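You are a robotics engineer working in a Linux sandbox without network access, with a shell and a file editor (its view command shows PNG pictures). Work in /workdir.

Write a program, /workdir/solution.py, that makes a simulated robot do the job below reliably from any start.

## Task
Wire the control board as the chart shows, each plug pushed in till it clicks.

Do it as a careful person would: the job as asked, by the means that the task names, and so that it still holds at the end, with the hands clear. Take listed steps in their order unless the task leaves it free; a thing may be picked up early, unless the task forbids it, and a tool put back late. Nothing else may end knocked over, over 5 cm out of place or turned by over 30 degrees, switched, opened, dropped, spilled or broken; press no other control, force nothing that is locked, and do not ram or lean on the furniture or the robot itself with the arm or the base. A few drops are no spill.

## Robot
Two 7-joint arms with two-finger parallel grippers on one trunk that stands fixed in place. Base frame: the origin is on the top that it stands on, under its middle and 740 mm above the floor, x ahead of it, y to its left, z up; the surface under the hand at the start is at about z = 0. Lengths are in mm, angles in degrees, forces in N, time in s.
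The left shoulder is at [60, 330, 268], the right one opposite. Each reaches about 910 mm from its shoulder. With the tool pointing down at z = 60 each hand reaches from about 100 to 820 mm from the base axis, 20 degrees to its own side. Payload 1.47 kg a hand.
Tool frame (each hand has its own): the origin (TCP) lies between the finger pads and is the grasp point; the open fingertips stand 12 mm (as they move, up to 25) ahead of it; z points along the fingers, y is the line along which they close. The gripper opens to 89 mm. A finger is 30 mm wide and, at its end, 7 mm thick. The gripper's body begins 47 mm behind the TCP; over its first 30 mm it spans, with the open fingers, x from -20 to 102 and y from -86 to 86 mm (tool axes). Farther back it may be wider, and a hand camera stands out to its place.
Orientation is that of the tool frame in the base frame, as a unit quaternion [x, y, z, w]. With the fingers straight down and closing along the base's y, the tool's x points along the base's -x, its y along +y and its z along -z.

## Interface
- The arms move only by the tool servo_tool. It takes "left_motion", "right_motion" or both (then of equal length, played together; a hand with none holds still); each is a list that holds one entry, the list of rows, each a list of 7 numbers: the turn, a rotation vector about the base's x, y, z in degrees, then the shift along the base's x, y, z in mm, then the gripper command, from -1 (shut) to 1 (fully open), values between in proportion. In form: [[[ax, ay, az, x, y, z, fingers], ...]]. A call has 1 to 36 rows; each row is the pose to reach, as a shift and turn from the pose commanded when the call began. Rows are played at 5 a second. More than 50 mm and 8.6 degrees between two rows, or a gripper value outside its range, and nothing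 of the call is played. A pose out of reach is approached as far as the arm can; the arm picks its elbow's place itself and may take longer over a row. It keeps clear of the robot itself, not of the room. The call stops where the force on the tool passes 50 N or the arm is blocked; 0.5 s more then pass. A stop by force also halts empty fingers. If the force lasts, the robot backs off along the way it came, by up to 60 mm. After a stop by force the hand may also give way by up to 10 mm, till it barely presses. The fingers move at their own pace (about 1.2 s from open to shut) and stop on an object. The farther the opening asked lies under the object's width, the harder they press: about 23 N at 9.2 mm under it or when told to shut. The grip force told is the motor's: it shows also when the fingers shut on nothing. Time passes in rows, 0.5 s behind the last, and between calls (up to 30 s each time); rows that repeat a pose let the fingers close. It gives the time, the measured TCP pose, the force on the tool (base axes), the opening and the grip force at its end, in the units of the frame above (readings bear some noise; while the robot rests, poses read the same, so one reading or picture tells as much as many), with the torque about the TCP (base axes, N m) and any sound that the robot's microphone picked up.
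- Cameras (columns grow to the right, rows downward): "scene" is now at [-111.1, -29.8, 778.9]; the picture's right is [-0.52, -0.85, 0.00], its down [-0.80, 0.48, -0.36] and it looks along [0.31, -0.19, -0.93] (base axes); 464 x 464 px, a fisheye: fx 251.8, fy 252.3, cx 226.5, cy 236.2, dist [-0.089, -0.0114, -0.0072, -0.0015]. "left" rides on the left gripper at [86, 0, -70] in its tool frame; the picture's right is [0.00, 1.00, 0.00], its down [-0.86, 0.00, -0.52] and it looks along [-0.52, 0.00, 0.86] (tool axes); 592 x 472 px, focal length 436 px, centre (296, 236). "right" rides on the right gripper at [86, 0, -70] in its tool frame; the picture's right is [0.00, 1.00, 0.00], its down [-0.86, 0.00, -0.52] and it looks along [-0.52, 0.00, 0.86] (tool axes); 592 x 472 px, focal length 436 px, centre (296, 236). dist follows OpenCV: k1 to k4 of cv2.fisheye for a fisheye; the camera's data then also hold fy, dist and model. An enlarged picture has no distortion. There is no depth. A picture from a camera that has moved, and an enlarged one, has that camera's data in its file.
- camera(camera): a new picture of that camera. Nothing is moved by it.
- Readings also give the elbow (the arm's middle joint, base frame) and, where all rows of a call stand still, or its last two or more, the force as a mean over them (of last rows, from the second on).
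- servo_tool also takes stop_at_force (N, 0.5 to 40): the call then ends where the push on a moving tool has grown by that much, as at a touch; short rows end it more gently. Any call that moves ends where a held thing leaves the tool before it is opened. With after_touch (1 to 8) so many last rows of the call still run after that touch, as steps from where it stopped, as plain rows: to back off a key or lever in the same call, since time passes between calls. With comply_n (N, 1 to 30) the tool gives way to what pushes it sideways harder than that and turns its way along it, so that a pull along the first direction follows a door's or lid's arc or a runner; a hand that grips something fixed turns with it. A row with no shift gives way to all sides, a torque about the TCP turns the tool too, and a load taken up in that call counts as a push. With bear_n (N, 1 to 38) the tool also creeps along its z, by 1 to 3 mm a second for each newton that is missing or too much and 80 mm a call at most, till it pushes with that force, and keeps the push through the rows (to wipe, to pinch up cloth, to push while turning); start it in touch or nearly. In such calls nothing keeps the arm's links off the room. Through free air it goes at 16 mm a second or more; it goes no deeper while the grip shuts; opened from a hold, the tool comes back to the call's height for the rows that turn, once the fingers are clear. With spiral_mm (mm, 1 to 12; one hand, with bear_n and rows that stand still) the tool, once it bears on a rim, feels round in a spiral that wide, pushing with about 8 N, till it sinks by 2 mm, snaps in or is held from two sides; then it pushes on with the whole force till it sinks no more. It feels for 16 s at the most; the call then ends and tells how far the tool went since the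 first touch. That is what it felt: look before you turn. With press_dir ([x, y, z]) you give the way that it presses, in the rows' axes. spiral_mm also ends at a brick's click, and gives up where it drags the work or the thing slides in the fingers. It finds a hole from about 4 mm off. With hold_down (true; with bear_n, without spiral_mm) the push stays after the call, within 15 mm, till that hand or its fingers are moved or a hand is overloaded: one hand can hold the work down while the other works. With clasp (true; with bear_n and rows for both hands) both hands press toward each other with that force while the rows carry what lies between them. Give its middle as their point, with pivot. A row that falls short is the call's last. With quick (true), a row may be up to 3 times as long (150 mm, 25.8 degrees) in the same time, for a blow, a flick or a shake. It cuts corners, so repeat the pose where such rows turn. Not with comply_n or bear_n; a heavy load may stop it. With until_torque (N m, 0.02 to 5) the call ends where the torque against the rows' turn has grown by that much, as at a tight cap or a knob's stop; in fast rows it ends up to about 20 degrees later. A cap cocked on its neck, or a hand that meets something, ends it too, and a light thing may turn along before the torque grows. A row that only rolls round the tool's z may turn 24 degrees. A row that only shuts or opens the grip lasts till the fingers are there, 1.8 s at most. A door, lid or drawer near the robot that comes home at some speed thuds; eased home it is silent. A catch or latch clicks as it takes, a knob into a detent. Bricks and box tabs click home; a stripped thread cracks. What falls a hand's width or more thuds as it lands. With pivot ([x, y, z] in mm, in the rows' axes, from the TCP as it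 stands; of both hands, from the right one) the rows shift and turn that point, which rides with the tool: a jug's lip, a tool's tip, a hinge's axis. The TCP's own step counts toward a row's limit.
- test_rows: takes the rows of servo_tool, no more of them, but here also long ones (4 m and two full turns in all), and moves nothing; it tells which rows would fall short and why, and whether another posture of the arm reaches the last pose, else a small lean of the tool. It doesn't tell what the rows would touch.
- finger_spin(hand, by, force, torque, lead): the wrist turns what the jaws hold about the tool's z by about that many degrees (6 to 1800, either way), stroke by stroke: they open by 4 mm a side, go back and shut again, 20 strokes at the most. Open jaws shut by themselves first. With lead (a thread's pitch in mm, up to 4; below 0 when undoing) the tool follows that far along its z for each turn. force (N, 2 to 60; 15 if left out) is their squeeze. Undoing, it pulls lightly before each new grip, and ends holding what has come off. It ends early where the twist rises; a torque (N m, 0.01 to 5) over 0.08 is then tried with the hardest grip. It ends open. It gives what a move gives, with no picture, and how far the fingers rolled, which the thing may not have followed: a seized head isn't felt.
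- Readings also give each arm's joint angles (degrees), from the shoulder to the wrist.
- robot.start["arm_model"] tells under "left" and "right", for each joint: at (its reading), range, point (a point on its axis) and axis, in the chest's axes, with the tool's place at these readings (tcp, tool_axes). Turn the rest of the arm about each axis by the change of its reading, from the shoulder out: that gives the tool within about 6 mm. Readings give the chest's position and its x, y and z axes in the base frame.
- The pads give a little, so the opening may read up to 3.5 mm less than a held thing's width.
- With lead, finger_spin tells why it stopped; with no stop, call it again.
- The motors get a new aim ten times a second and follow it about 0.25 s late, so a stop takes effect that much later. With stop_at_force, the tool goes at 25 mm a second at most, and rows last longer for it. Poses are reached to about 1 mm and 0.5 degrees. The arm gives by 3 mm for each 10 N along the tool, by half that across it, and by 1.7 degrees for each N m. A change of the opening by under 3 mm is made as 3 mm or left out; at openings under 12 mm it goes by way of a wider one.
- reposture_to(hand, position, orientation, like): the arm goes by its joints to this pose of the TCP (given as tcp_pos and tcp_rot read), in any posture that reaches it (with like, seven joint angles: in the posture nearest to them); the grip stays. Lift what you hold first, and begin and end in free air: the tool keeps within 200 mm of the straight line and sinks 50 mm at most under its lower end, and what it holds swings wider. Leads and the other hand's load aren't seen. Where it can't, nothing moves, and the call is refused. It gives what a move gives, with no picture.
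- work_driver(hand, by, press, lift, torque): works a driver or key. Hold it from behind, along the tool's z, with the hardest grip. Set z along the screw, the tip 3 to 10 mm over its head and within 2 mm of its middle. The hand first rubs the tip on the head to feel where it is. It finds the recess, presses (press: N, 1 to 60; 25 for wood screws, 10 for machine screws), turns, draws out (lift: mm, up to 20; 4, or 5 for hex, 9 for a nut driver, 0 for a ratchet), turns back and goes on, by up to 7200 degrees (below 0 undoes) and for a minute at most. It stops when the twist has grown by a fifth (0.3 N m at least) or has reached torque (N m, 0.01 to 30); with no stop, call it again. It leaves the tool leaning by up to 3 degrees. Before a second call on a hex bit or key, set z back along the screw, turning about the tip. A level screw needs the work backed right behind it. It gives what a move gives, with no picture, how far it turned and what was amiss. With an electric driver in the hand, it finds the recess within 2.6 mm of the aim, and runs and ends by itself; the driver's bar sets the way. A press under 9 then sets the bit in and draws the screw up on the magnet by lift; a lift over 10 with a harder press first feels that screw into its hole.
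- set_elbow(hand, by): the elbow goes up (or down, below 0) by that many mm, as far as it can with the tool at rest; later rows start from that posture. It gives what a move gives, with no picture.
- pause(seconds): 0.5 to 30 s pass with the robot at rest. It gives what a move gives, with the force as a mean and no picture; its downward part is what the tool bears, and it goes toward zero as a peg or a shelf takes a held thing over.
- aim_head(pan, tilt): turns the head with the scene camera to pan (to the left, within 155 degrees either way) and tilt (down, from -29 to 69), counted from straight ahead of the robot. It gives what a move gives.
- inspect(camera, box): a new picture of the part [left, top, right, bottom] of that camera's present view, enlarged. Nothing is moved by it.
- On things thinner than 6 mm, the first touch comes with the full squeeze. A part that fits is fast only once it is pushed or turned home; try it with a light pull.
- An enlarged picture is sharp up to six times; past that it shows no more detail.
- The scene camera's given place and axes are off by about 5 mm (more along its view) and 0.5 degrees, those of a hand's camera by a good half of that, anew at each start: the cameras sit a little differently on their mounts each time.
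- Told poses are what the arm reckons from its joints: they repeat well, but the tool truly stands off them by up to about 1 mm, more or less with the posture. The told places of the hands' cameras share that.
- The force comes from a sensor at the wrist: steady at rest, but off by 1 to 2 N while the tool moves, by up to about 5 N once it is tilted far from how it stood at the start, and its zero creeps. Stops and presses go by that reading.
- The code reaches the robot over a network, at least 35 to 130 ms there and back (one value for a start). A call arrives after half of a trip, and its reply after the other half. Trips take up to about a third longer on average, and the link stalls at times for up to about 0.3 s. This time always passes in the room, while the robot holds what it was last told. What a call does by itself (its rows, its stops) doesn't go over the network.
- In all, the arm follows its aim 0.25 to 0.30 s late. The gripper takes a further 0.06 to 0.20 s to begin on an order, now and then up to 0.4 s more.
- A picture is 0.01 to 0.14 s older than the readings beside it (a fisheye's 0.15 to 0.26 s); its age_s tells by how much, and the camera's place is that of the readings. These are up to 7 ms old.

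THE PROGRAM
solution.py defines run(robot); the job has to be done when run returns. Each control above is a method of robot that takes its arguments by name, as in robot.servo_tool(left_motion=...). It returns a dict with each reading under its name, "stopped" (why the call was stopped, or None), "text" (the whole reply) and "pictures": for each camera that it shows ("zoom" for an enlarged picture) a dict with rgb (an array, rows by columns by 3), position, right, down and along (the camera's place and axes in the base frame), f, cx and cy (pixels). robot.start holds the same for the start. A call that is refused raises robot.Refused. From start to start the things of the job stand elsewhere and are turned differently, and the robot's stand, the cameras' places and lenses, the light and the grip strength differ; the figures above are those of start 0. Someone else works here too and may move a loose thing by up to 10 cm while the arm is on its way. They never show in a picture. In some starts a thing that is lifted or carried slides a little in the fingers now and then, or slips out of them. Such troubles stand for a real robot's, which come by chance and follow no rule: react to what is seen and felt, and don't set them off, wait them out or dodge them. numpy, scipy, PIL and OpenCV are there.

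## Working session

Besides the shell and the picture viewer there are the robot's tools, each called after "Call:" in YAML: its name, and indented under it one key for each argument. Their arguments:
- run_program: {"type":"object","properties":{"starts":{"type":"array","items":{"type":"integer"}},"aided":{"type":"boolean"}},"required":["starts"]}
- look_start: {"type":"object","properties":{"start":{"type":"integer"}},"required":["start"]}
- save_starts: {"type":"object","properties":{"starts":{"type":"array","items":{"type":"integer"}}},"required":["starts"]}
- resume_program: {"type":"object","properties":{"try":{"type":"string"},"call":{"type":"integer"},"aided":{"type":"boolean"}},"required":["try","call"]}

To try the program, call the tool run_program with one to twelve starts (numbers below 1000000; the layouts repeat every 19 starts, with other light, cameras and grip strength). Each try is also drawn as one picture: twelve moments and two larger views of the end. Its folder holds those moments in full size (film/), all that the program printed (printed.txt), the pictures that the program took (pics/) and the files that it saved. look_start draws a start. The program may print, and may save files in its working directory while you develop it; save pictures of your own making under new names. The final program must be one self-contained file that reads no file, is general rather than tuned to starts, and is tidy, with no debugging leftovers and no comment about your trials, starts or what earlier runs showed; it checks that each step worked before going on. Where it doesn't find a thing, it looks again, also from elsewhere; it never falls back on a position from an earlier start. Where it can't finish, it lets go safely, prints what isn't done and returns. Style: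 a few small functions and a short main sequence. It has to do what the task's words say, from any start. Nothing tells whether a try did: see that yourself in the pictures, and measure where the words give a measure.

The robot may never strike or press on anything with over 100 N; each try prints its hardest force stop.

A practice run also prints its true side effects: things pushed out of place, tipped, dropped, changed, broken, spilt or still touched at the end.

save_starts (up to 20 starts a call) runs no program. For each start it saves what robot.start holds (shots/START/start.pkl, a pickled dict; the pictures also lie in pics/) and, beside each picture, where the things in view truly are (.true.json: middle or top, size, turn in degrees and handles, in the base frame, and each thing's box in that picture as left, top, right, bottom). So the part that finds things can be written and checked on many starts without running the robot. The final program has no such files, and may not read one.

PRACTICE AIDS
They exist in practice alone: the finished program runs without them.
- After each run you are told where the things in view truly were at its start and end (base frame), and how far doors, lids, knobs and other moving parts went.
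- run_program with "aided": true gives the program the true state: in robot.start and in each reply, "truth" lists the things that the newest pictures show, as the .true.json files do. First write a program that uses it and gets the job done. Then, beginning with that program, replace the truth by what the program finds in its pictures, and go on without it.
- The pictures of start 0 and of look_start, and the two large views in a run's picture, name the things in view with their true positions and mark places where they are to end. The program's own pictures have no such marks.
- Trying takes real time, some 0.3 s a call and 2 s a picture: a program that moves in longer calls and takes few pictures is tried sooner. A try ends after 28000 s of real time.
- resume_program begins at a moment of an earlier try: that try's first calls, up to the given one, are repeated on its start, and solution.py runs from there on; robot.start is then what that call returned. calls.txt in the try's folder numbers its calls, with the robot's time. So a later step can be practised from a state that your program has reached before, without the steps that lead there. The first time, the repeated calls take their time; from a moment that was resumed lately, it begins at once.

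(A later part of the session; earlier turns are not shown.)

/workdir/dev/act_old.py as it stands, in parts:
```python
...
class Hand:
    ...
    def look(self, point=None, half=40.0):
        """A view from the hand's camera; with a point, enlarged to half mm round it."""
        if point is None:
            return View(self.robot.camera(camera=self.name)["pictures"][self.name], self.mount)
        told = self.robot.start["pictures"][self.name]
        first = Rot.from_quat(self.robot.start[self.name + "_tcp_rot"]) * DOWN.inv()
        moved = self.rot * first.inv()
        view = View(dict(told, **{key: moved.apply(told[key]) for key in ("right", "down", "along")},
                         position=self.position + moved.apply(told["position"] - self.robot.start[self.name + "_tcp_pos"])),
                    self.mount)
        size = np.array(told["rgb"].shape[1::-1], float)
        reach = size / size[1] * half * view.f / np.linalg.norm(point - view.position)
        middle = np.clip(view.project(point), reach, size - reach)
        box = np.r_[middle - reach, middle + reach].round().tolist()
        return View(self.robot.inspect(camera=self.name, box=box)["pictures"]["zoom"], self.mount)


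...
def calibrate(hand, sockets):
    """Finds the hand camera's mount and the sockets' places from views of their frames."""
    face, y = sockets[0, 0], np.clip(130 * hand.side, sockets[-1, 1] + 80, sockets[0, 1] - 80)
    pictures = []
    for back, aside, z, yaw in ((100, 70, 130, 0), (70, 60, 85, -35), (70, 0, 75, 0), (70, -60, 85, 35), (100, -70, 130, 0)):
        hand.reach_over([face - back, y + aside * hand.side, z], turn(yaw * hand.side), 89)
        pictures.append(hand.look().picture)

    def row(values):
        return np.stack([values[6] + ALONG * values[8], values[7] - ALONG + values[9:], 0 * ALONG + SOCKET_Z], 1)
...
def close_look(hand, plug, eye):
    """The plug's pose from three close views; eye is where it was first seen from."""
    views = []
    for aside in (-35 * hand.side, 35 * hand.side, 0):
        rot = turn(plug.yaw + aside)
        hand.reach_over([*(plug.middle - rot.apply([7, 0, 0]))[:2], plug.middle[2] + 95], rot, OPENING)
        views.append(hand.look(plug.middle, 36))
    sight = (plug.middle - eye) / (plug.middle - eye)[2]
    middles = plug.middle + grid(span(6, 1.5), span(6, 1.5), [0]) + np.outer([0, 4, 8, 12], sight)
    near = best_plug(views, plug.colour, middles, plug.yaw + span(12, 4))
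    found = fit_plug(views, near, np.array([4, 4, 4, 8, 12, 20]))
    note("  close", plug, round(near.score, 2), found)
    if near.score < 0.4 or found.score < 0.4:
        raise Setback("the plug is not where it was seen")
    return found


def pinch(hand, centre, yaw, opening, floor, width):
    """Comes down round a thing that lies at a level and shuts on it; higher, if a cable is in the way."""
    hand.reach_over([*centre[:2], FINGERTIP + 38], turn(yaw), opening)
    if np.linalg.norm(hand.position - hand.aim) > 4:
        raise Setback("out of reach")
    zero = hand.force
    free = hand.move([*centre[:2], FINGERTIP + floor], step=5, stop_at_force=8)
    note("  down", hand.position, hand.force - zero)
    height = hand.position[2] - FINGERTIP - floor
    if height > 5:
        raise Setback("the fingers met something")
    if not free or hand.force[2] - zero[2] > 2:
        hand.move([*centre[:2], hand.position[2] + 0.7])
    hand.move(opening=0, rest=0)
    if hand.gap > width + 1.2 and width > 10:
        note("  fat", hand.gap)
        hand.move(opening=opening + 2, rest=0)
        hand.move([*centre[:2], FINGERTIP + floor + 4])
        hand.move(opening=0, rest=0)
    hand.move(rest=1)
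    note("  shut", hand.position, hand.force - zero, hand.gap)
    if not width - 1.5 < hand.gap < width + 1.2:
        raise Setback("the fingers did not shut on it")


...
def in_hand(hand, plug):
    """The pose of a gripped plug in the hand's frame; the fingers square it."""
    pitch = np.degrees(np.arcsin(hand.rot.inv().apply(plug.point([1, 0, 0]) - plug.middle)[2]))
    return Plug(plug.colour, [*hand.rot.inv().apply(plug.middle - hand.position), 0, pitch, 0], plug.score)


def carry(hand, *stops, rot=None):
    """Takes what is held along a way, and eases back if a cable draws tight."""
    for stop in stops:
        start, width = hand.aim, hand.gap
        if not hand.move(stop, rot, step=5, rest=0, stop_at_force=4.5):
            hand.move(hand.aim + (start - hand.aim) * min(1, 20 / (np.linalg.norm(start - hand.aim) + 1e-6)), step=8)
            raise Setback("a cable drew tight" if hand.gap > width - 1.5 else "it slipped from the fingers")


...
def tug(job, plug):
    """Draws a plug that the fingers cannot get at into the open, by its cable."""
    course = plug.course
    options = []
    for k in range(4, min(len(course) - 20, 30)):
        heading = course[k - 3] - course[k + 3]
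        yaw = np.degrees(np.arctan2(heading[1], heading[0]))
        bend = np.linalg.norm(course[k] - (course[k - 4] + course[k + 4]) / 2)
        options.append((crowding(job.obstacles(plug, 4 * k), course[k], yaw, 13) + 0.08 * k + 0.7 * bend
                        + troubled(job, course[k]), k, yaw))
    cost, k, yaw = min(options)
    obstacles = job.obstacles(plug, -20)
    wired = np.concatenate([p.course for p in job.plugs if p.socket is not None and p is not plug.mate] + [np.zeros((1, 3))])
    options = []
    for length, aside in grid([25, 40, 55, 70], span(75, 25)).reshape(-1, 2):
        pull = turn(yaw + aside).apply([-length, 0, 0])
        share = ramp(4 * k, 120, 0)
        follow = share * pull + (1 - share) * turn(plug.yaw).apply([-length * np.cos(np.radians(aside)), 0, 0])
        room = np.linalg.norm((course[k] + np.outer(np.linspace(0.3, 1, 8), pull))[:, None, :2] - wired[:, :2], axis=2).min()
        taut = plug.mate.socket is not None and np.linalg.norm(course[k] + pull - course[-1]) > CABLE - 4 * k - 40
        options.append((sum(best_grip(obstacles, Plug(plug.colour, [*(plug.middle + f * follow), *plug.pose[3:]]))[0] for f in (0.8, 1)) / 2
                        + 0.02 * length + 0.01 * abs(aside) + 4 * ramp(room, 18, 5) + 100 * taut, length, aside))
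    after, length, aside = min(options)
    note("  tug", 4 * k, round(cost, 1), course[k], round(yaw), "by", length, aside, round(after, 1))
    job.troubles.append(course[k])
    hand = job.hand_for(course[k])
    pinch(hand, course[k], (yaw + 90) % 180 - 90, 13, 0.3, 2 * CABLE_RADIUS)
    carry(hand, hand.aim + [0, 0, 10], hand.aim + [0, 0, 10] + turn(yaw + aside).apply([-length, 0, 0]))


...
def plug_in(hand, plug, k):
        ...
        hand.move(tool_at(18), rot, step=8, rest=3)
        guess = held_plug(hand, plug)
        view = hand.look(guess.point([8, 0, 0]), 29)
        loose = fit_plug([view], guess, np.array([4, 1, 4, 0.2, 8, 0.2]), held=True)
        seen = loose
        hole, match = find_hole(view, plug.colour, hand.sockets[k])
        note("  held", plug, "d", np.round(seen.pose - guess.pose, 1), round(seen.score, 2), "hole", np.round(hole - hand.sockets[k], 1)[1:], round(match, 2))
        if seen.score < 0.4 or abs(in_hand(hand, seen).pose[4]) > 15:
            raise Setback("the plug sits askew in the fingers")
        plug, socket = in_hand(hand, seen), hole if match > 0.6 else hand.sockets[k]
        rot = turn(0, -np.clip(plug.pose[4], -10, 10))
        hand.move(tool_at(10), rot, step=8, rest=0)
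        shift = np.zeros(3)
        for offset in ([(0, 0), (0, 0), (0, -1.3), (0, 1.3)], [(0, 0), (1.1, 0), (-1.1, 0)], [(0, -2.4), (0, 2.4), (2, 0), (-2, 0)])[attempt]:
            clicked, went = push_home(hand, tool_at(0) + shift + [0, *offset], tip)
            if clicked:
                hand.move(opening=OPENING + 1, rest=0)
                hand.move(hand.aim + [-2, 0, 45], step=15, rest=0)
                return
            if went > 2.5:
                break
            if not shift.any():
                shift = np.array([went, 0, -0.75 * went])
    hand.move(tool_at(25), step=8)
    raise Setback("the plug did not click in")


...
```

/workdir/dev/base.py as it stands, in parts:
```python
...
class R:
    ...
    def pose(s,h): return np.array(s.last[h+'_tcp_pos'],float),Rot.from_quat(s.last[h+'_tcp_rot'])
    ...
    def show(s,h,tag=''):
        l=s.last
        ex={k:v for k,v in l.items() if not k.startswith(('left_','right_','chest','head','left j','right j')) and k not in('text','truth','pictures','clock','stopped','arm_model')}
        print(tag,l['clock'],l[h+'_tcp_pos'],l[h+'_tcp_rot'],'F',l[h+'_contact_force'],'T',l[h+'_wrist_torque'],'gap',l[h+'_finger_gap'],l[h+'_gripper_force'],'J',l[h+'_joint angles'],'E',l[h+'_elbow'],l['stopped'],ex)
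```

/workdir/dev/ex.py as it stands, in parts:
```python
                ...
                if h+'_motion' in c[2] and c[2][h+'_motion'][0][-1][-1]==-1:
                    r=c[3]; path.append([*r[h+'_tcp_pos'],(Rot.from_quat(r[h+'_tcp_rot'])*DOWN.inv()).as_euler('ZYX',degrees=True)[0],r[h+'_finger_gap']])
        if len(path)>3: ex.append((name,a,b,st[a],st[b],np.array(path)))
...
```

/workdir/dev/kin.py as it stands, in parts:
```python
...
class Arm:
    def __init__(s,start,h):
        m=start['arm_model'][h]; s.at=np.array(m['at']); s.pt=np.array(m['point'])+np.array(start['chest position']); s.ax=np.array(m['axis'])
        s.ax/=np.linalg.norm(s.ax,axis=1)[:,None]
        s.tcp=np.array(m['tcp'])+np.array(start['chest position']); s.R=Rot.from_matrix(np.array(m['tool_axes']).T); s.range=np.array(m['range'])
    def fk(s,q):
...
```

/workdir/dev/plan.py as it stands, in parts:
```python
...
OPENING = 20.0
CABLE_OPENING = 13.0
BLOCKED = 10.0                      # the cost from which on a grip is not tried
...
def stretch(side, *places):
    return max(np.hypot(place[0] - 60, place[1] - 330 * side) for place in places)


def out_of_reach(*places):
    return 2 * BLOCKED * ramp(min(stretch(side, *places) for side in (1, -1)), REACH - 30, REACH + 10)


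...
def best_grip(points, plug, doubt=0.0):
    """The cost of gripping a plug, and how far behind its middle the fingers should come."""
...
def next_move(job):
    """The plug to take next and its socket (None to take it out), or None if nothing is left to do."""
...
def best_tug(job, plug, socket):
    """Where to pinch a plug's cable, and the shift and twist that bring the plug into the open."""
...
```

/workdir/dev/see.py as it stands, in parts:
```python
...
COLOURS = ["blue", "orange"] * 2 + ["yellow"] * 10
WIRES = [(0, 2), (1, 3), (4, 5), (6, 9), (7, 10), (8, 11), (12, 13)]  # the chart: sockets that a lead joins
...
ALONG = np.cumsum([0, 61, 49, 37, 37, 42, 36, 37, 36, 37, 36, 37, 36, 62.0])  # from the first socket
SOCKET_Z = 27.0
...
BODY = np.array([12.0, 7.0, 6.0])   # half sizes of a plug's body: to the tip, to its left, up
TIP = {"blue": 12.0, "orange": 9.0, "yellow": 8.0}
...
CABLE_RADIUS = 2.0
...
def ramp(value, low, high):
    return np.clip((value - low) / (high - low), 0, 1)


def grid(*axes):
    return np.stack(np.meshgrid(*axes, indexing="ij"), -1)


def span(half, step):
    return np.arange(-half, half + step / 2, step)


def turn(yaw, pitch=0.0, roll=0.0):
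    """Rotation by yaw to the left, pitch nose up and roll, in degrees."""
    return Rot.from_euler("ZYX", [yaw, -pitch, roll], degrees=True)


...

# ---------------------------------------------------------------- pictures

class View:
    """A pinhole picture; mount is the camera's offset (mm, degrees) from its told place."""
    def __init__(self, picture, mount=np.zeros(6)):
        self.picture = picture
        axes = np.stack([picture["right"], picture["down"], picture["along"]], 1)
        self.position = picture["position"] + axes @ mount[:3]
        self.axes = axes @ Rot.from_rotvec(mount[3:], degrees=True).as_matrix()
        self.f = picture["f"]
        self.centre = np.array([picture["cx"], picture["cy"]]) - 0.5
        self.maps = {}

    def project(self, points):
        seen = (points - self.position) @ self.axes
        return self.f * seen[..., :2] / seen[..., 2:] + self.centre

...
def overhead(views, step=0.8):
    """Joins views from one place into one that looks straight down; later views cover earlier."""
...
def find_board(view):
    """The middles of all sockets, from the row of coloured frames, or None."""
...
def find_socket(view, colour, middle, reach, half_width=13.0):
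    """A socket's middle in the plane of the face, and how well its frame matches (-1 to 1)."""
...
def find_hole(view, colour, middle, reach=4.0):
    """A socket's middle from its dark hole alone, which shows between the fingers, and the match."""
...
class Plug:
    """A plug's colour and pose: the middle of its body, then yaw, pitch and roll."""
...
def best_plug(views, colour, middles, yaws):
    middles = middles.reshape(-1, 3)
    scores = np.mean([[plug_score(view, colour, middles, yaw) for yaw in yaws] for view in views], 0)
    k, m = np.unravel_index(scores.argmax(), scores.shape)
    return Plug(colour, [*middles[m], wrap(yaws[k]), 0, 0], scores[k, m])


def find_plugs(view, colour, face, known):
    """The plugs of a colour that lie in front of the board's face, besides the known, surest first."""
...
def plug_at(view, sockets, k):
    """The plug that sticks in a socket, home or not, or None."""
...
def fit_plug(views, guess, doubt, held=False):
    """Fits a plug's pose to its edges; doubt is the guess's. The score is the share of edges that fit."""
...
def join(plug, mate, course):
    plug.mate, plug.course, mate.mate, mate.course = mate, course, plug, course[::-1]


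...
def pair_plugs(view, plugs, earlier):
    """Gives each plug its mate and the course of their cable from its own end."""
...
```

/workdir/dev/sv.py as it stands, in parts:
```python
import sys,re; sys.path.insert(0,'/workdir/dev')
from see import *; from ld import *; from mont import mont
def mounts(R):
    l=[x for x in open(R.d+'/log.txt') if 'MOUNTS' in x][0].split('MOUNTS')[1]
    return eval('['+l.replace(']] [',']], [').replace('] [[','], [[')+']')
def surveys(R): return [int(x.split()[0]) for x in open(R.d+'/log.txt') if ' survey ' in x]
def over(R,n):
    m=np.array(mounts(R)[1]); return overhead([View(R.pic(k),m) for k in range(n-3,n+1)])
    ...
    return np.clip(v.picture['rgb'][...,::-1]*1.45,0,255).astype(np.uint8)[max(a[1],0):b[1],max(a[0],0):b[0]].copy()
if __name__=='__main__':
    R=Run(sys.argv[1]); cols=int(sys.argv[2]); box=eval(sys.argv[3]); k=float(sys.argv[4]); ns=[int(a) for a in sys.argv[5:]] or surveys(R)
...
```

```bash
cd /workdir; cat > dev/act.py <<'E'
from plan import *

# ---------------------------------------------------------------- the arms

DOWN = Rot.from_quat([0, 1, 0, 0])
FINGERTIP = 25.0                    # the TCP's height when the shut fingers touch the table
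CARRY_HEIGHT = FINGERTIP + 40       # clears the plugs that are in
SAG = 1.3                           # a tip is aimed this much high, as the arm gives under the push
UNFOLD = [[10, -20, 0, 128, 0, 72, -90], [10, -24, 5, 128, -70, 5, -60], [10, -20, 0, 120, -155, -75, -20]]
PARKED = [91, 22, -101, 110, -158, -75, -17]  # in this posture the forearm keeps low behind the hand


class Setback(Exception):
    """A step did not work, and the table has to be looked at anew."""


class Hand:
    """An arm; its turns are counted from fingers down and closing along y."""

    def __init__(self, robot, name):
        self.robot, self.name, self.side = robot, name, 1 if name == "left" else -1
        self.mount, self.sockets, self.opening, self.parked = np.zeros(6), None, 89.0, False
        self.take_in(robot.start)
        self.aim, self.aim_rot = self.position, self.rot

    def take_in(self, reply):
        self.position = np.array(reply[self.name + "_tcp_pos"], float)
        self.rot = Rot.from_quat(reply[self.name + "_tcp_rot"]) * DOWN.inv()
        self.force = np.array(reply[self.name + "_contact_force"], float)
        self.gap, self.heard = reply[self.name + "_finger_gap"], reply.get("heard") or ""

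    def move(self, position=None, rot=None, opening=None, step=40.0, rest=1, **options):
        """Goes straight to a pose by step mm a row and stays for rest rows; whether nothing stopped it."""
        position = self.aim if position is None else np.array(position, float)
        rot = self.aim_rot if rot is None else rot
        self.opening = self.opening if opening is None else opening
        whole = np.r_[(rot * self.aim_rot.inv()).as_rotvec(degrees=True), position - self.aim]
        count = int(np.clip(np.ceil(max(np.linalg.norm(whole[:3]) / 8, np.linalg.norm(whole[3:]) / step)), 1, 36 - rest))
        rows = [[*(whole * min(k / count, 1)).tolist(), 2 * self.opening / 89 - 1] for k in range(1, count + rest + 1)]
        reply = self.robot.servo_tool(**{self.name + "_motion": [rows]}, **options)
        self.take_in(reply)
        self.parked = False
        self.aim, self.aim_rot = (self.position, self.rot) if reply["stopped"] else (position, rot)
        return not reply["stopped"]

    def settle(self, position):
        """Goes to a place and corrects what is missing across the way of the push."""
        self.move(position, step=5)
        for _ in range(3):
            miss = position - self.position
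            if np.linalg.norm(miss[1:]) > 0.5:
                self.move(self.aim + np.clip(0.7 * miss, -2, 2))

    def reach_over(self, position, rot, opening=None):
        if self.aim[2] > position[2] + 60:
            self.move([*position[:2], max(position[2], 150)], rot, opening, rest=0)
        self.move(position, rot, opening, rest=2)

    def take_posture(self, angles):
        model = self.robot.start["arm_model"][self.name]
        point, rot = np.array(model["tcp"], float), Rot.from_matrix(np.array(model["tool_axes"]).T)
        for angle, at, on_axis, axis in list(zip(angles, model["at"], model["point"], model["axis"]))[::-1]:
            joint = Rot.from_rotvec(np.array(axis) * (angle - at), degrees=True)
            point, rot = joint.apply(point - on_axis) + on_axis, joint * rot
        point = point + self.robot.start["chest position"]
        self.take_in(self.robot.reposture_to(hand=self.name, position=point.tolist(),
                                             orientation=rot.as_quat().tolist(), like=angles))
        self.aim, self.aim_rot = self.position, self.rot

    def park(self):
        """Lets go, rises and leaves the scene camera's view of the leads."""
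        if self.parked:
            return
        if self.opening == 0:
            self.move(opening=max(self.gap + 7, CABLE_OPENING), rest=0)
        if self.aim[2] < 140:
            self.move([*self.aim[:2], 140], step=20, rest=0)
        self.move([382, 281 * self.side, 280], turn(0), rest=0)
        self.take_posture(PARKED)
        self.parked = True

    def look(self, point=None, half=40.0):
        """A view from the hand's camera; with a point, enlarged to half mm round it."""
        if point is None:
            return View(self.robot.camera(camera=self.name)["pictures"][self.name], self.mount)
        start = self.robot.start
        first = start["pictures"][self.name]
        moved = self.rot * DOWN * Rot.from_quat(start[self.name + "_tcp_rot"]).inv()
        view = View(dict(first, position=self.position + moved.apply(first["position"] - start[self.name + "_tcp_pos"]),
                         **{key: moved.apply(first[key]) for key in ("right", "down", "along")}), self.mount)
        size = np.array(first["rgb"].shape[1::-1], float)
        reach = size / size[1] * half * view.f / np.linalg.norm(point - view.position)
        middle = np.clip(view.project(point), reach, size - reach)
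        box = np.r_[middle - reach, middle + reach].round().tolist()
        return View(self.robot.inspect(camera=self.name, box=box)["pictures"]["zoom"], self.mount)


# ---------------------------------------------------------------- measuring the cameras and the board

def scene_pictures(robot):
    """Enlarged pictures of the table: all of it, then its left, right and middle."""
    lens = robot.camera(camera="scene")["pictures"]["scene"]
    axes = np.stack([lens["right"], lens["down"], lens["along"]], 1)
    matrix = np.array([[lens["f"], 0, lens["cx"]], [0, lens["fy"], lens["cy"]], [0, 0, 1]])
    pictures = []
    for near, far, y, half in ((0, 520, 30, 520), (110, 480, 330, 165), (110, 480, -270, 165), (110, 480, 30, 165)):
        seen = (grid([near, far], [y - half, y + half], [20]).reshape(-1, 3) - lens["position"]) @ axes
        pixels = cv2.fisheye.distortPoints((seen[:, :2] / seen[:, 2:])[None], matrix, np.array(lens["dist"]))[0]
        box = np.r_[pixels.min(0), pixels.max(0)].tolist()
        pictures.append(robot.inspect(camera="scene", box=box)["pictures"]["zoom"])
    return pictures


def calibrate(hand, sockets):
    """Finds the hand camera's mount and the sockets' places from views of their frames."""
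    face, y = sockets[0, 0], np.clip(130 * hand.side, sockets[-1, 1] + 80, sockets[0, 1] - 80)
    pictures = []
    for back, aside, z, yaw in ((100, 70, 130, 0), (70, 60, 85, -35), (70, 0, 75, 0), (70, -60, 85, 35), (100, -70, 130, 0)):
        hand.reach_over([face - back, y + aside * hand.side, z], turn(yaw * hand.side), 89)
        pictures.append(hand.look().picture)
    hand.park()

    def row(values):
        return np.stack([values[6] + ALONG * values[8], values[7] - ALONG + values[9:], 0 * ALONG + SOCKET_Z], 1)

    def residuals(values):
        misses = [View(picture, values[:6]).project(row(values)[k]) - pixel for picture, k, pixel in seen]
        return np.r_[np.ravel(misses) / 0.7, (values - guess) / doubt]
    values = guess = np.r_[np.zeros(6), sockets[0, :2], np.zeros(15)]
    doubt = np.r_[[3] * 3, [0.3] * 3, 30, 30, 0.02, [0.5] * 14]
    for reach in (15, 5, 3):
        seen = []
        for view in (View(picture, values[:6]) for picture in pictures):
            for k, middle in enumerate(row(values)):
                found, match = find_socket(view, COLOURS[k], middle, reach)
                if match > 0.8:
                    seen.append((view.picture, k, view.project(found)))
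        values = least_squares(residuals, values, loss="soft_l1").x
    note("calib", hand.name, len(seen), np.round(0.7 * residuals(values)[:2 * len(seen)].std(), 2), np.round(values[:8], 2))
    if len(seen) < 6:
        raise Setback(f"the {hand.name} hand's camera does not make out the sockets")
    hand.mount, hand.sockets = values[:6], row(values)


def scene_mount(pictures, sockets):
    """The scene camera's mount, from where it shows the sockets."""
    view = overhead([View(picture) for picture in pictures])
    found, match = zip(*[find_socket(view, colour, middle, 6) for colour, middle in zip(COLOURS, find_board(view))])
    pixels = View(pictures[0]).project(np.array(found))

    def residuals(mount):
        misses = (View(pictures[0], mount).project(sockets) - pixels)[np.array(match) > 0.6]
        return np.r_[misses.ravel() / 0.3, mount / [4, 4, 6, 0.4, 0.4, 0.4]]
    return least_squares(residuals, np.zeros(6), loss="soft_l1").x


# ---------------------------------------------------------------- the state of the job

class Job:
    def __init__(self, robot):
        self.robot, self.hands = robot, [Hand(robot, "left"), Hand(robot, "right")]
        self.sockets = self.mount = self.eye = None
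        self.filled, self.plugs, self.troubles = [], [], []

    def measure(self):
        """Unfolds the arms, finds the board and fixes the cameras on it."""
        for hand in self.hands:
            hand.take_posture(UNFOLD[0])
        for hand, angles in product(self.hands, UNFOLD[1:] + [PARKED]):
            hand.take_posture(angles)
        for pan, tilt in ((0, 62), (15, 55), (-15, 68)):
            self.robot.aim_head(pan=pan, tilt=tilt)
            pictures = scene_pictures(self.robot)
            sockets = find_board(overhead([View(picture) for picture in pictures]))
            if sockets is not None:
                break
        else:
            raise Setback("the board is not to be seen")
        for hand in self.hands:
            calibrate(hand, sockets)
        share = ramp(sockets[:, 1:2], -130, 130)
        self.sockets = share * self.hands[0].sockets + (1 - share) * self.hands[1].sockets
        self.mount = scene_mount(pictures, self.sockets)
        note("MOUNTS", [h.mount.round(3).tolist() for h in self.hands], self.mount.round(3).tolist(), self.sockets[[0, -1]].round(2).tolist())

    def survey(self):
        """Finds all plugs, in their sockets or loose, and which two make a lead."""
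        view = overhead([View(picture, self.mount) for picture in scene_pictures(self.robot)])
        note("survey")
        seated = [plug for plug in (plug_at(view, self.sockets, k) for k in self.filled) if plug]
        self.eye, self.filled = view.position, [plug.socket for plug in seated]
        earlier, self.plugs = self.plugs, []
        for colour in TIP:
            plugs = [plug for plug in seated if plug.colour == colour]
            plugs += find_plugs(view, colour, self.sockets[0, 0], plugs)
            if len(plugs) < COLOURS.count(colour):
                plugs += self.search(colour, plugs)
            if plugs:
                pair_plugs(view, plugs, earlier)
            self.plugs += plugs
        note("  seen", *["%s-%s/%d" % (*[q.socket if q.socket is not None else "(%d,%d,%d)" % (*q.middle[:2], q.yaw) for q in (p, p.mate)], p.doubt) for i, p in enumerate(self.plugs) if p.mate in self.plugs[i:]], [p for p in self.plugs if not p.mate or p.score < 0.7 or p.socket is not None and not self.is_home(p)], len(self.plugs))

    def search(self, colour, known):
        """Looks with the hands' cameras for plugs that the scene camera does not show."""
        found = []
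        for hand, y in product(self.hands, (100, 300)):
            if len(known + found) < COLOURS.count(colour):
                hand.reach_over([self.sockets[0, 0] - 100, y * hand.side, 220], turn(0), 89)
                found += find_plugs(overhead([hand.look()]), colour, self.sockets[0, 0], known + found)
                hand.park()
        note("  search", colour, found)
        return found

    def is_home(self, plug):
        return plug.socket is not None and self.sockets[plug.socket, 0] - BODY[0] - plug.middle[0] < 2

    def unwired(self):
        homes = {plug.socket: plug for plug in self.plugs if self.is_home(plug)}
        return [(a, b) for a, b in WIRES if a not in homes or b not in homes or homes[a].mate is not homes[b]]

    def points(self, but):
        """Points (x, y, top, rigid) on the board's foot and on the leads, but for some plugs."""
        foot = grid([self.sockets[0, 0] - 9], np.arange(self.sockets[-1, 1] - 50, self.sockets[0, 1] + 40, 3), [10], [1])
        return np.concatenate([foot.reshape(-1, 4)] + [plug.points() for plug in self.plugs if plug not in but])

    def trouble_at(self, place):
        return 0.55 * BLOCKED * sum(np.linalg.norm((place - earlier)[:2]) < 12 for earlier in self.troubles)

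    def hand_for(self, *places):
        return min(self.hands, key=lambda hand: stretch(hand.side, *places))


# ---------------------------------------------------------------- handling a plug

def close_look(hand, plug, eye):
    """The plug's pose from three close views; eye is where it was first seen from."""
    views = []
    for aside in (-35 * hand.side, 35 * hand.side, 0):
        rot = turn(plug.yaw + aside)
        hand.reach_over(plug.middle + rot.apply([-7, 0, 95]), rot, OPENING)
        views.append(hand.look(plug.middle, 36))
    sight = (plug.middle - eye) / (plug.middle - eye)[2]
    middles = plug.middle + grid(span(6, 1.5), span(6, 1.5), [0]) + np.outer([0, 4, 8, 12, 16, 20], sight)
    near = best_plug(views, plug.colour, middles, plug.yaw + span(12, 4))
    found = fit_plug(views, near, [4, 4, 4, 8, 12, 20])
    note("  close", plug, round(near.score, 2), found)
    if near.score < 0.4 or found.score < 0.4:
        raise Setback("the plug is not where it was seen")
    return found


def pinch(hand, centre, yaw, opening, floor, width):
    """Comes down round a thing, to a floor, and shuts on it; higher, if a cable lies in the way."""
    hand.reach_over([*centre[:2], CARRY_HEIGHT], turn(yaw), opening)
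    if np.linalg.norm(hand.position - hand.aim) > 4:
        raise Setback("out of reach")
    zero = hand.force
    free = hand.move([*centre[:2], FINGERTIP + floor], step=5, stop_at_force=8)
    note("  down", hand.position, hand.force - zero)
    if hand.position[2] > FINGERTIP + floor + 5:
        raise Setback("the fingers met something")
    if not free or hand.force[2] - zero[2] > 2:
        hand.move([*centre[:2], hand.position[2] + 0.7])
    hand.move(opening=0, rest=0)
    if hand.gap > width + 1.2 > 10:
        note("  fat", hand.gap)
        hand.move(opening=opening + 2, rest=0)
        hand.move([*centre[:2], FINGERTIP + floor + 4])
        hand.move(opening=0, rest=0)
    hand.move(rest=1)
    note("  shut", hand.position, hand.force - zero, hand.gap)
    if not width - 1.5 < hand.gap < width + 1.2:
        raise Setback("the fingers did not shut on it")


def carry(hand, place, rot=None):
    """Takes what is held to a place, and eases back if a cable draws tight."""
    start, width = hand.aim, hand.gap
    if not hand.move(place, rot, step=5, rest=0, stop_at_force=4.5):
        back = start - hand.aim
        hand.move(hand.aim + back * 20 / max(np.linalg.norm(back), 20), step=8)
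        raise Setback("a cable drew tight" if hand.gap > width - 1.5 else "it slipped from the fingers")


def lay_down(hand, place, rot):
    """Lays what is held on the table; where it cannot get to the place, where it is."""
    if hand.gap > 2:
        hand.move([*place[:2], hand.aim[2]], rot, step=5, rest=0, stop_at_force=4.5)
        hand.move([*hand.aim[:2], FINGERTIP + 3], step=5, rest=0, stop_at_force=4.5)


def in_hand(hand, plug):
    """The pose of a gripped plug in the hand's frame; the fingers square it."""
    pitch = np.degrees(np.arcsin(hand.rot.inv().apply(plug.axes[:, 0])[2]))
    return Plug(plug.colour, [*hand.rot.inv().apply(plug.middle - hand.position), 0, pitch, 0], plug.score)


def lined_up(held, socket, gap):
    """The hand's place and turn that put a held plug's tip level, a gap before a socket."""
    rot = turn(0, -np.clip(held.pose[4], -10, 10))
    return socket + [-gap, 0, SAG] - rot.apply(held.point([BODY[0] + TIP[held.colour], 0, 0])), rot


def take_aim(hand, held, socket):
    """Looks at the held plug and its socket together; gives both anew."""
    hand.move(*lined_up(held, socket, 18), step=8, rest=3)
    yaw, pitch, roll = (hand.rot * turn(*held.pose[3:])).as_euler("ZYX", degrees=True)
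    guess = Plug(held.colour, [*(hand.position + hand.rot.apply(held.middle)), yaw, -pitch, roll])
    view = hand.look(guess.point([8, 0, 0]), 29)
    seen = fit_plug([view], guess, [4, 1, 4, 0.2, 8, 0.2], held=True)
    hole, match = find_hole(view, held.colour, socket)
    note("  held", held, "d", np.round(seen.pose - guess.pose, 1), round(seen.score, 2), "hole", np.round(hole - socket, 1)[1:], round(match, 2))
    if seen.score < 0.4 or abs(in_hand(hand, seen).pose[4]) > 15:
        raise Setback("the plug sits askew in the fingers")
    return in_hand(hand, seen), hole if match > 0.6 else socket


def push_home(hand, touch, depth, zero):
    """Pushes straight ahead till the plug clicks or will not go on; touch is the x where its tip meets the face."""
    line = hand.aim + [touch - hand.position[0], 0, 0]
    trace = []  # dev
    for ahead in range(4, 28, 3):
        hand.move(line + [ahead, 0, 0], step=1.5)
        went, push = hand.position[0] - touch, zero[0] - hand.force[0]
        clicked = "snap" in hand.heard and went > depth - 4
        trace.append("%.1f/%.0f,%.0f,%.0f" % (went, push, *(hand.force - zero)[1:]))  # dev
        if clicked or push > (12 if went < 1.5 else 26):
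            break
    note("    push", *trace, "CLICK" if clicked else "MISS")
    hand.move(line + [went if clicked else -3, 0, 0], step=3)
    return clicked


def plug_in(hand, held, socket):
    """Brings a held plug before its socket, lines it up and pushes it home; feels for the hole if it misses."""
    place, rot = lined_up(held, socket, 20)
    carry(hand, [min(hand.aim[0], place[0] + 12), hand.aim[1], CARRY_HEIGHT])
    carry(hand, [*place[:2], CARRY_HEIGHT], rot)
    carry(hand, place)
    for attempt in range(3):
        held, hole = take_aim(hand, held, socket)
        place, rot = lined_up(held, hole, 3)
        hand.move(place - [7, 0, 0], rot, step=8, rest=0)
        hand.settle(place)
        zero = hand.force
        if attempt:
            hand.move(rest=2, bear_n=9, spiral_mm=2 + attempt, press_dir=[1, 0, 0])
            note("    spiral", hand.position - place, hand.heard)
        if "snap" in hand.heard or push_home(hand, place[0] + 3, TIP[held.colour], zero):
            return
    hand.move(place - [20, 0, 0], step=8)
    raise Setback("the plug did not click in")


def move_plug(job, plug, k, back):
    """Takes a plug and puts it into socket k; or, without a socket, lays it on the table."""
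    hand = job.hand_for(plug.middle, plug.middle if k is None else job.sockets[k])
    source, plug = plug.socket, close_look(hand, plug, job.eye)
    floor = plug.middle[2] - 5 if plug.middle[2] > 7.5 else 1.2
    pinch(hand, plug.point([-back, 0, 0]), plug.yaw, OPENING, floor, 2 * BODY[1])
    held, origin = in_hand(hand, plug), (hand.aim, hand.aim_rot)
    if source is not None:
        hand.move(hand.aim - [25, 0, 0], step=3)
        job.filled.remove(source)
        origin = hand.aim - [30, 0, 0], hand.aim_rot
    try:
        if k is None:
            raise Setback("it was in the wrong socket")
        plug_in(hand, held, hand.sockets[k])
        job.filled.append(k)
    except Setback:
        hand.move([*hand.aim[:2], CARRY_HEIGHT], step=5, rest=0, stop_at_force=4.5)
        lay_down(hand, *origin)
        raise


def tug(job, plug, k):
    """Draws a plug that the fingers cannot get at into the open, by its cable."""
    choice = best_tug(job, plug, job.sockets[k])
    if not choice:
        raise Setback("its cable offers no grip")
    grip, yaw, shift, twist = choice
    job.troubles.append(grip)
    hand, yaw = job.hand_for(grip, grip + shift), (yaw + twist / 2 + 90) % 180 - 90 - twist / 2
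    pinch(hand, grip, yaw, CABLE_OPENING, max(grip[2] - 5, 0.3), 2 * CABLE_RADIUS)
    try:
        carry(hand, hand.aim + [0, 0, 10])
        carry(hand, hand.aim + shift, turn(yaw + twist))
    finally:
        lay_down(hand, hand.aim, hand.aim_rot)


def do_move(job, plug, k):
    cost, back = best_grip(job.points(but=[plug]), plug)
    cost += job.trouble_at(plug.middle) + 8 * ramp(abs(plug.yaw), 110, 130) * 1.5
    cost += 0 if k is None else out_of_reach(plug.middle, job.sockets[k])
    note("JOB", plug, "->", k, "cost", round(cost, 1), "back", back)
    if cost >= BLOCKED and plug.socket is None:
        tug(job, plug, k)
    else:
        job.troubles.append(plug.middle)
        move_plug(job, plug, k, back)


def wire_board(job):
    job.measure()
    job.survey()
    for _ in range(60):
        move = next_move(job)
        if not move:
            break
        try:
            do_move(job, *move)
        except Setback as why:
            note("SETBACK", why)
        for hand in job.hands:
            hand.park()
        job.survey()


def run(robot):
    job = Job(robot)
    wire_board(job)
    note("unwired", job.unwired())
E
cat > dev/shim.py <<'E'
import sys,time,traceback,pickle
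import numpy as np
class Proxy:
    def __init__(s,r): s._r=r; s.start=r.start; s.Refused=r.Refused; s.n=0; s.truth={}; s.rec=[]
    def __getattr__(s,k):
        f=getattr(s._r,k)
        def g(**kw):
            s.n+=1
            x=f(**kw)
            if 'truth' in x: s.truth[s.n]=x['truth']
            s.rec.append((s.n,k,kw,{a:b for a,b in x.items() if a not in('pictures','text','truth')}))
            odd=[a for a in x if 'leant' in a]
            if odd or x.get('stopped') or (x.get('heard') not in (None,'snap')): print('      !!',s.n,k,odd,(x.get('stopped') or '')[:100],x.get('heard'))
            return x
        return g
def go(robot,mod,fn='run'):
    p=Proxy(robot); out=open('log.txt','w'); old=sys.stdout; sys.stdout=out
    np.set_printoptions(precision=1,suppress=True,linewidth=250,legacy='1.25')
    def note(*a): print('%4d'%p.n,*a,flush=True)
    for m in (mod,sys.modules.get('plan')):
        if m: m.note=note
    t=time.time()
    try: getattr(mod,fn)(p)
    except Exception: traceback.print_exc(file=out)
    print('real',round(time.time()-t),'cpu',round(time.process_time())); sys.stdout=old; out.close()
    pickle.dump((p.rec,p.truth,{a:b for a,b in robot.start.items()}),open('rec.pkl','wb'))
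    print(''.join(open('log.txt').readlines()[-2:])[-200:])
E
sed -i "s/if ' survey ' in x/if ' survey' in x/" dev/sv.py
cat > dev/off.py <<'E'
# offline replay of surveys and planning
import sys,time; sys.path.insert(0,'/workdir/dev')
from sv import *
import act,plan
np.set_printoptions(precision=1,suppress=True,linewidth=250,legacy='1.25')
def job_of(R):
    class F: start=R.start
    j=act.Job(F()); M=mounts(R); j.mount=np.array(M[1]); S=np.array(M[2]); j.sockets=S[0]+np.outer(ALONG/ALONG[-1],S[1]-S[0])
    for h,m in zip(j.hands,M[0]): h.mount=np.array(m); h.sockets=j.sockets
    j.search=lambda *a: []
    return j
def replay(j,R,n):
    act.scene_pictures=lambda r:[R.pic(k) for k in range(n-3,n+1)]
    v=over(R,n); now=[k for k in range(14) if plug_at(v,j.sockets,k)]
    j.filled=[k for k in j.filled if k in now]+[k for k in now if k not in j.filled]
    j.survey(); return v
if __name__=='__main__':
    R=Run(sys.argv[1]); j=job_of(R)
    for n in [int(a) for a in sys.argv[2:]] or surveys(R):
        print('==',n); t=time.time(); replay(j,R,n); t1=time.time(); m=plan.next_move(j)
        if m:
            c=plan.best_grip(j.points(but=[m[0]]),m[0]); print('  ->',m,np.round(c,1))
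            if c[0]>=10: plan.best_tug(j,m[0],j.sockets[m[1]])
        print('  t %.1f %.1f'%(t1-t,time.time()-t1))
E
OMP_NUM_THREADS=1 python3 dev/off.py 014_start19 47 83 123 142 401 640 2>&1 | grep -v "^survey" | cut -c1-330
```

```text
== 47
  seen (285,233,22)-(299,193,21)/9 (299,152,1)-(304,109,1)/6 (344,-333,-15)-(354,-292,-15)/4 (327,-231,-4)-(329,-188,-4)/3 (310,58,-3)-(306,16,-5)/3 (351,-60,4)-(347,-18,5)/10 (282,-63,-2)-(283,-21,-1)/3 [] 14
  options [(27.1, 16, 5), (30.3, -18, 6), (31.8, -231, 11), (32.5, -189, 8)]
  expect [370.0, 79.7, 6.0, 17.5, 0.0, 0.0]/1.00
  -> (yellow[306.4, 16.0, 6.0, -5.1, 0.0, 0.0]/0.99, 5) [0. 7.]
  t 3.7 0.9
== 83
  seen 2-(332,252,44)/8 (356,80,0)-(371,94,-16)/7 (327,-230,-4)-(329,-188,-3)/3 (355,-292,-15)-(344,-332,-15)/4 (351,-60,4)-(347,-18,5)/10 (306,15,-5)-(310,57,-4)/3 (282,-63,-1)-(283,-21,-1)/3 [] 14
  -> (blue[332.1, 252.4, 6.0, 44.5, -0.0, -0.0]/1.00, 0) [0. 7.]
  t 3.7 0.0
== 123
  seen 2-0/10 (352,80,-23)-(361,96,-31)/6 (344,-332,-15)-(354,-292,-16)/4 (327,-230,-4)-(329,-188,-3)/4 (351,-60,4)-(347,-18,5)/11 (306,15,-5)-(310,57,-5)/3 (282,-63,-1)-(283,-21,-1)/3 [] 14
  options [(35.8, -60, 7), (38.0, -18, 6), (39.5, -231, 11), (39.6, -18, 7)]
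  expect [361.9, 0.1, 6.0, 15.9, 0.0, 0.0]/1.00
  -> (yellow[351.3, -60.2, 6.0, 4.4, 0.0, -0.0]/0.99, 7) [0. 7.]
  t 3.8 0.7
== 142
  seen 2-0/11 (292,89,-47)-(304,98,-52)/9 (344,-333,-15)-(355,-292,-15)/4 (327,-230,-3)-(329,-188,-3)/3 (351,-60,4)-(347,-18,5)/10 (310,57,-5)-(306,16,-4)/3 (282,-63,-2)-(283,-21,-1)/3 [] 14
  options [(29.6, 16, 5), (32.8, -18, 6), (34.4, -231, 11), (35.0, -189, 8)]
  expect [371.0, 79.3, 6.0, 15.3, 0.0, 0.0]/1.00
  -> (yellow[306.5, 16.1, 6.0, -4.4, 0.0, 0.0]/0.99, 5) [0. 7.]
  t 3.7 0.7
== 401
  seen 2-0/11 (292,89,-47)-(304,98,-53)/8 4-5/7 6-9/7 (355,-292,-14)-(344,-333,-16)/4 (327,-230,-3)-(329,-188,-4)/3 (282,-61,0)-(283,-21,-1)/3 [] 14
  options [(20.6, -189, 8), (28.0, 99, 1), (28.2, -62, 10), (29.9, -231, 11)]
  expect [336.9, -222.8, 6.0, -48.8, 0.0, 0.0]/1.00
  -> (yellow[329.2, -189.0, 6.0, -4.2, 0.0, -0.0]/0.99, 8) [0. 7.]
  t 4.0 0.3
== 640
  seen 2-0/12 (292,89,-47)-(304,98,-53)/9 4-5/6 6-9/7 7-10/3 8-(334,-218,-45)/3 (344,-332,-15)-(354,-292,-15)/4 [] 14
  -> (yellow[334.3, -218.7, 6.0, -45.8, 0.0, 0.0]/0.99, 11) [0. 7.]
  t 4.2 0.0
```

```bash
cd /workdir; OMP_NUM_THREADS=1 python3 dev/off.py 014_start21 2>&1 | grep -v "^survey" | cut -c1-250 | tail -75
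```

```text
== 514
  seen 2-0/6 3-1/10 4-5/7 (363,-86,0)-(362,-44,0)/4 (292,-129,10)-(301,-169,12)/3 (405,2,2)-(402,44,2)/3 (402,115,6)-(398,155,9)/4 [] 14
  options [(9.5, 3, 10), (18.1, 45, 7), (26.1, 115, 10), (27.2, -129, 13)]
  expect [419.8, 51.3, 6.0, 16.3, 0.0, 0.0]/1.00
  -> (yellow[405.0, 3.0, 6.0, 2.3, 0.0, -0.0]/1.00, 10) [0. 7.]
  t 3.8 0.4
== 598
  seen 2-0/5 3-1/9 4-5/7 9-(394,132,37)/3 (363,-86,0)-(362,-44,0)/4 (292,-129,10)-(301,-169,12)/3 (404,3,2)-(402,44,3)/3 [] 14
  -> (yellow[394.1, 132.9, 6.0, 37.0, 0.0, -0.0]/0.99, 6) [0. 7.]
  t 3.9 0.0
== 632
  seen 2-0/5 3-1/9 4-5/7 9-6/6 (363,-86,0)-(362,-44,0)/3 (292,-129,10)-(301,-169,11)/4 (404,3,2)-(402,44,3)/3 [] 14
  options [(13.9, 3, 10), (19.2, 45, 7), (28.2, 3, 7), (30.8, -129, 13)]
  expect [419.7, 51.4, 6.0, 16.9, 0.0, 0.0]/1.00
  -> (yellow[404.7, 3.0, 6.0, 2.1, 0.0, -0.0]/0.99, 10) [5. 7.]
  t 3.9 0.2
== 713
  seen 2-0/5 3-1/9 4-5/7 9-6/6 7-(376,-52,-52)/2 (292,-128,11)-(301,-169,12)/4 (405,3,1)-(402,44,3)/4 [] 14
  -> (yellow[376.8, -52.8, 6.0, -52.4, -0.0, -0.0]/1.00, 10) [0. 7.]
  t 4.1 0.0
== 820
  seen 2-0/5 3-1/9 4-5/7 9-6/6 7-(407,-16,-27)/3 (301,-169,11)-(292,-128,10)/4 (402,44,3)-(405,3,2)/3 [] 14
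  -> (yellow[407.6, -16.6, 6.0, -27.3, -0.0, 0.0]/0.94, 10) [20.  7.]
  tug 10.676205327168514 [353.2  12.7   2. ] -27.318679711869652 [-13.8 -26.7   0. ] 0 yellow[396.1, -38.6, 6.0, -21.8, 0.0, 0.0]/1.00
  t 4.1 0.9
== 908
  seen 2-0/6 3-1/10 4-5/7 9-6/5 7-(410,-16,-36)/3 8-(410,2,-9)/4 (301,-169,11)-(292,-129,10)/3 [yellow[435.3, 21.9, 26.0, -3.9, 0.0, 0.0]/0.96] 14
  -> (yellow[435.3, 21.9, 26.0, -3.9, 0.0, 0.0]/0.96, 9) [0. 7.]
  t 4.0 0.0
== 927
  seen 2-0/6 3-1/10 4-5/7 9-6/5 8-(421,6,-13)/4 (292,-128,10)-(301,-169,11)/4 (357,96,-71)-(398,101,-68)/4 [yellow[434.8, 22.3, 26.0, -3.9, 0.0, 0.0]/0.96] 14
  -> (yellow[434.8, 22.3, 26.0, -3.9, 0.0, 0.0]/0.96, 9) [0. 7.]
  t 4.1 0.0
== 951
  seen 2-0/5 3-1/9 4-5/6 9-6/5 8-(421,6,-13)/4 (292,-128,10)-(301,-169,11)/3 (357,96,-71)-(398,101,-69)/4 [yellow[435.3, 22.1, 26.0, -2.6, 0.0, -0.0]/0.97] 14
  -> (yellow[435.3, 22.1, 26.0, -2.6, 0.0, -0.0]/0.97, 9) [0. 7.]
  t 4.1 0.0
== 969
  seen 2-0/5 3-1/9 4-5/6 9-6/5 8-(421,6,-13)/4 (358,95,-71)-(398,101,-69)/4 (292,-128,11)-(301,-169,11)/3 [yellow[433.5, 22.1, 26.0, -2.5, 0.0, 0.0]/0.97] 14
  -> (yellow[433.5, 22.1, 26.0, -2.5, 0.0, 0.0]/0.97, 9) [0. 7.]
  t 4.1 0.0
== 987
  seen 2-0/6 3-1/10 4-5/6 6-(433,22,-15)/3 8-(421,6,-13)/4 (292,-129,10)-(301,-169,12)/4 (398,101,-69)-(358,96,-69)/4 [] 14
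  -> (yellow[433.2, 22.3, 6.0, -15.4, 0.0, 0.0]/0.86, 9) [20.  7.]
  tug 10.059529755981698 [354.4  43.2   2. ] -10.935088019907017 [-78.5  15.2   0. ] 0 yellow[354.8, 38.1, 6.0, -14.8, 0.0, 0.0]/1.00
  t 4.0 1.0
== 1005
  seen 2-0/5 3-1/10 4-5/7 6-(431,22,-16)/3 8-(403,-31,-28)/4 (398,102,-69)-(357,97,-69)/4 (292,-129,10)-(301,-169,12)/4 [] 14
  -> (yellow[431.7, 22.9, 6.0, -16.3, 0.0, -0.0]/1.00, 9) [ 2.5 15. ]
  t 4.2 0.0
== 1087
  seen 2-0/5 3-1/9 4-5/6 6-(413,17,-25)/3 8-(403,-31,-29)/4 (292,-129,10)-(301,-170,11)/3 (398,103,-68)-(357,96,-68)/4 [] 14
  -> (yellow[413.6, 18.0, 6.0, -25.4, 0.0, 0.0]/0.99, 9) [0. 7.]
  t 4.0 0.0
== 1124
  seen 2-0/5 3-1/10 4-5/6 6-(417,16,-18)/3 8-11/6 (301,-169,12)-(292,-129,10)/4 (357,96,-68)-(398,103,-68)/4 [] 14
  -> (yellow[417.4, 16.2, 6.0, -18.7, 0.0, 0.0]/1.00, 9) [0. 7.]
  t 4.0 0.0
== 1215
  seen 2-0/5 3-1/9 4-5/7 6-9/5 8-11/6 (398,101,-67)-(358,93,-68)/3 (301,-169,12)-(292,-128,10)/4 [] 14
  options [(25.2, -129, 12), (27.6, 102, 7), (28.9, -170, 13), (30.6, 93, 10)]
  expect [384.3, -193.9, 6.0, -43.1, 0.0, 0.0]/1.00
  -> (yellow[292.7, -128.9, 6.0, 10.9, 0.0, -0.0]/0.99, 12) [0. 7.]
  t 3.9 0.1
== 1234
  seen 2-0/6 3-1/9 4-5/6 6-9/9 8-11/6 (292,-128,10)-(301,-169,12)/4 (298,107,-54)-(343,105,-56)/4 [] 14
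  options [(32.8, -129, 12), (36.3, 107, 10), (36.5, -170, 13), (39.2, 106, 10)]
  expect [384.3, -193.5, 6.0, -43.5, 0.0, 0.0]/1.00
  -> (yellow[292.8, -128.9, 6.0, 10.8, 0.0, -0.0]/1.00, 12) [0. 7.]
  t 3.8 0.1
== 1321
  seen 2-0/5 3-1/9 4-5/7 6-9/6 8-11/6 7-(424,92,-166)/28 (301,-169,12)-(292,-128,10)/4 [] 14
  -> (yellow[424.0, 92.4, 6.0, -166.7, -0.0, -0.0]/0.86, 10) [20.  7.]
  tug 40.36418698399056 [370.1 104.6   2. ] -15.426089123953542 [-78.4 -77.2   0. ] 70.0 yellow[326.1, 64.4, 6.0, -99.0, 0.0, 0.0]/1.00
  t 3.8 1.1
```

```bash
cd /workdir; cat > solution.py <<'E'
import sys
sys.path.insert(0,'/workdir/dev')
def run(robot):
    import shim,act
    shim.go(robot,act)
E
```

```text
(no output)
```

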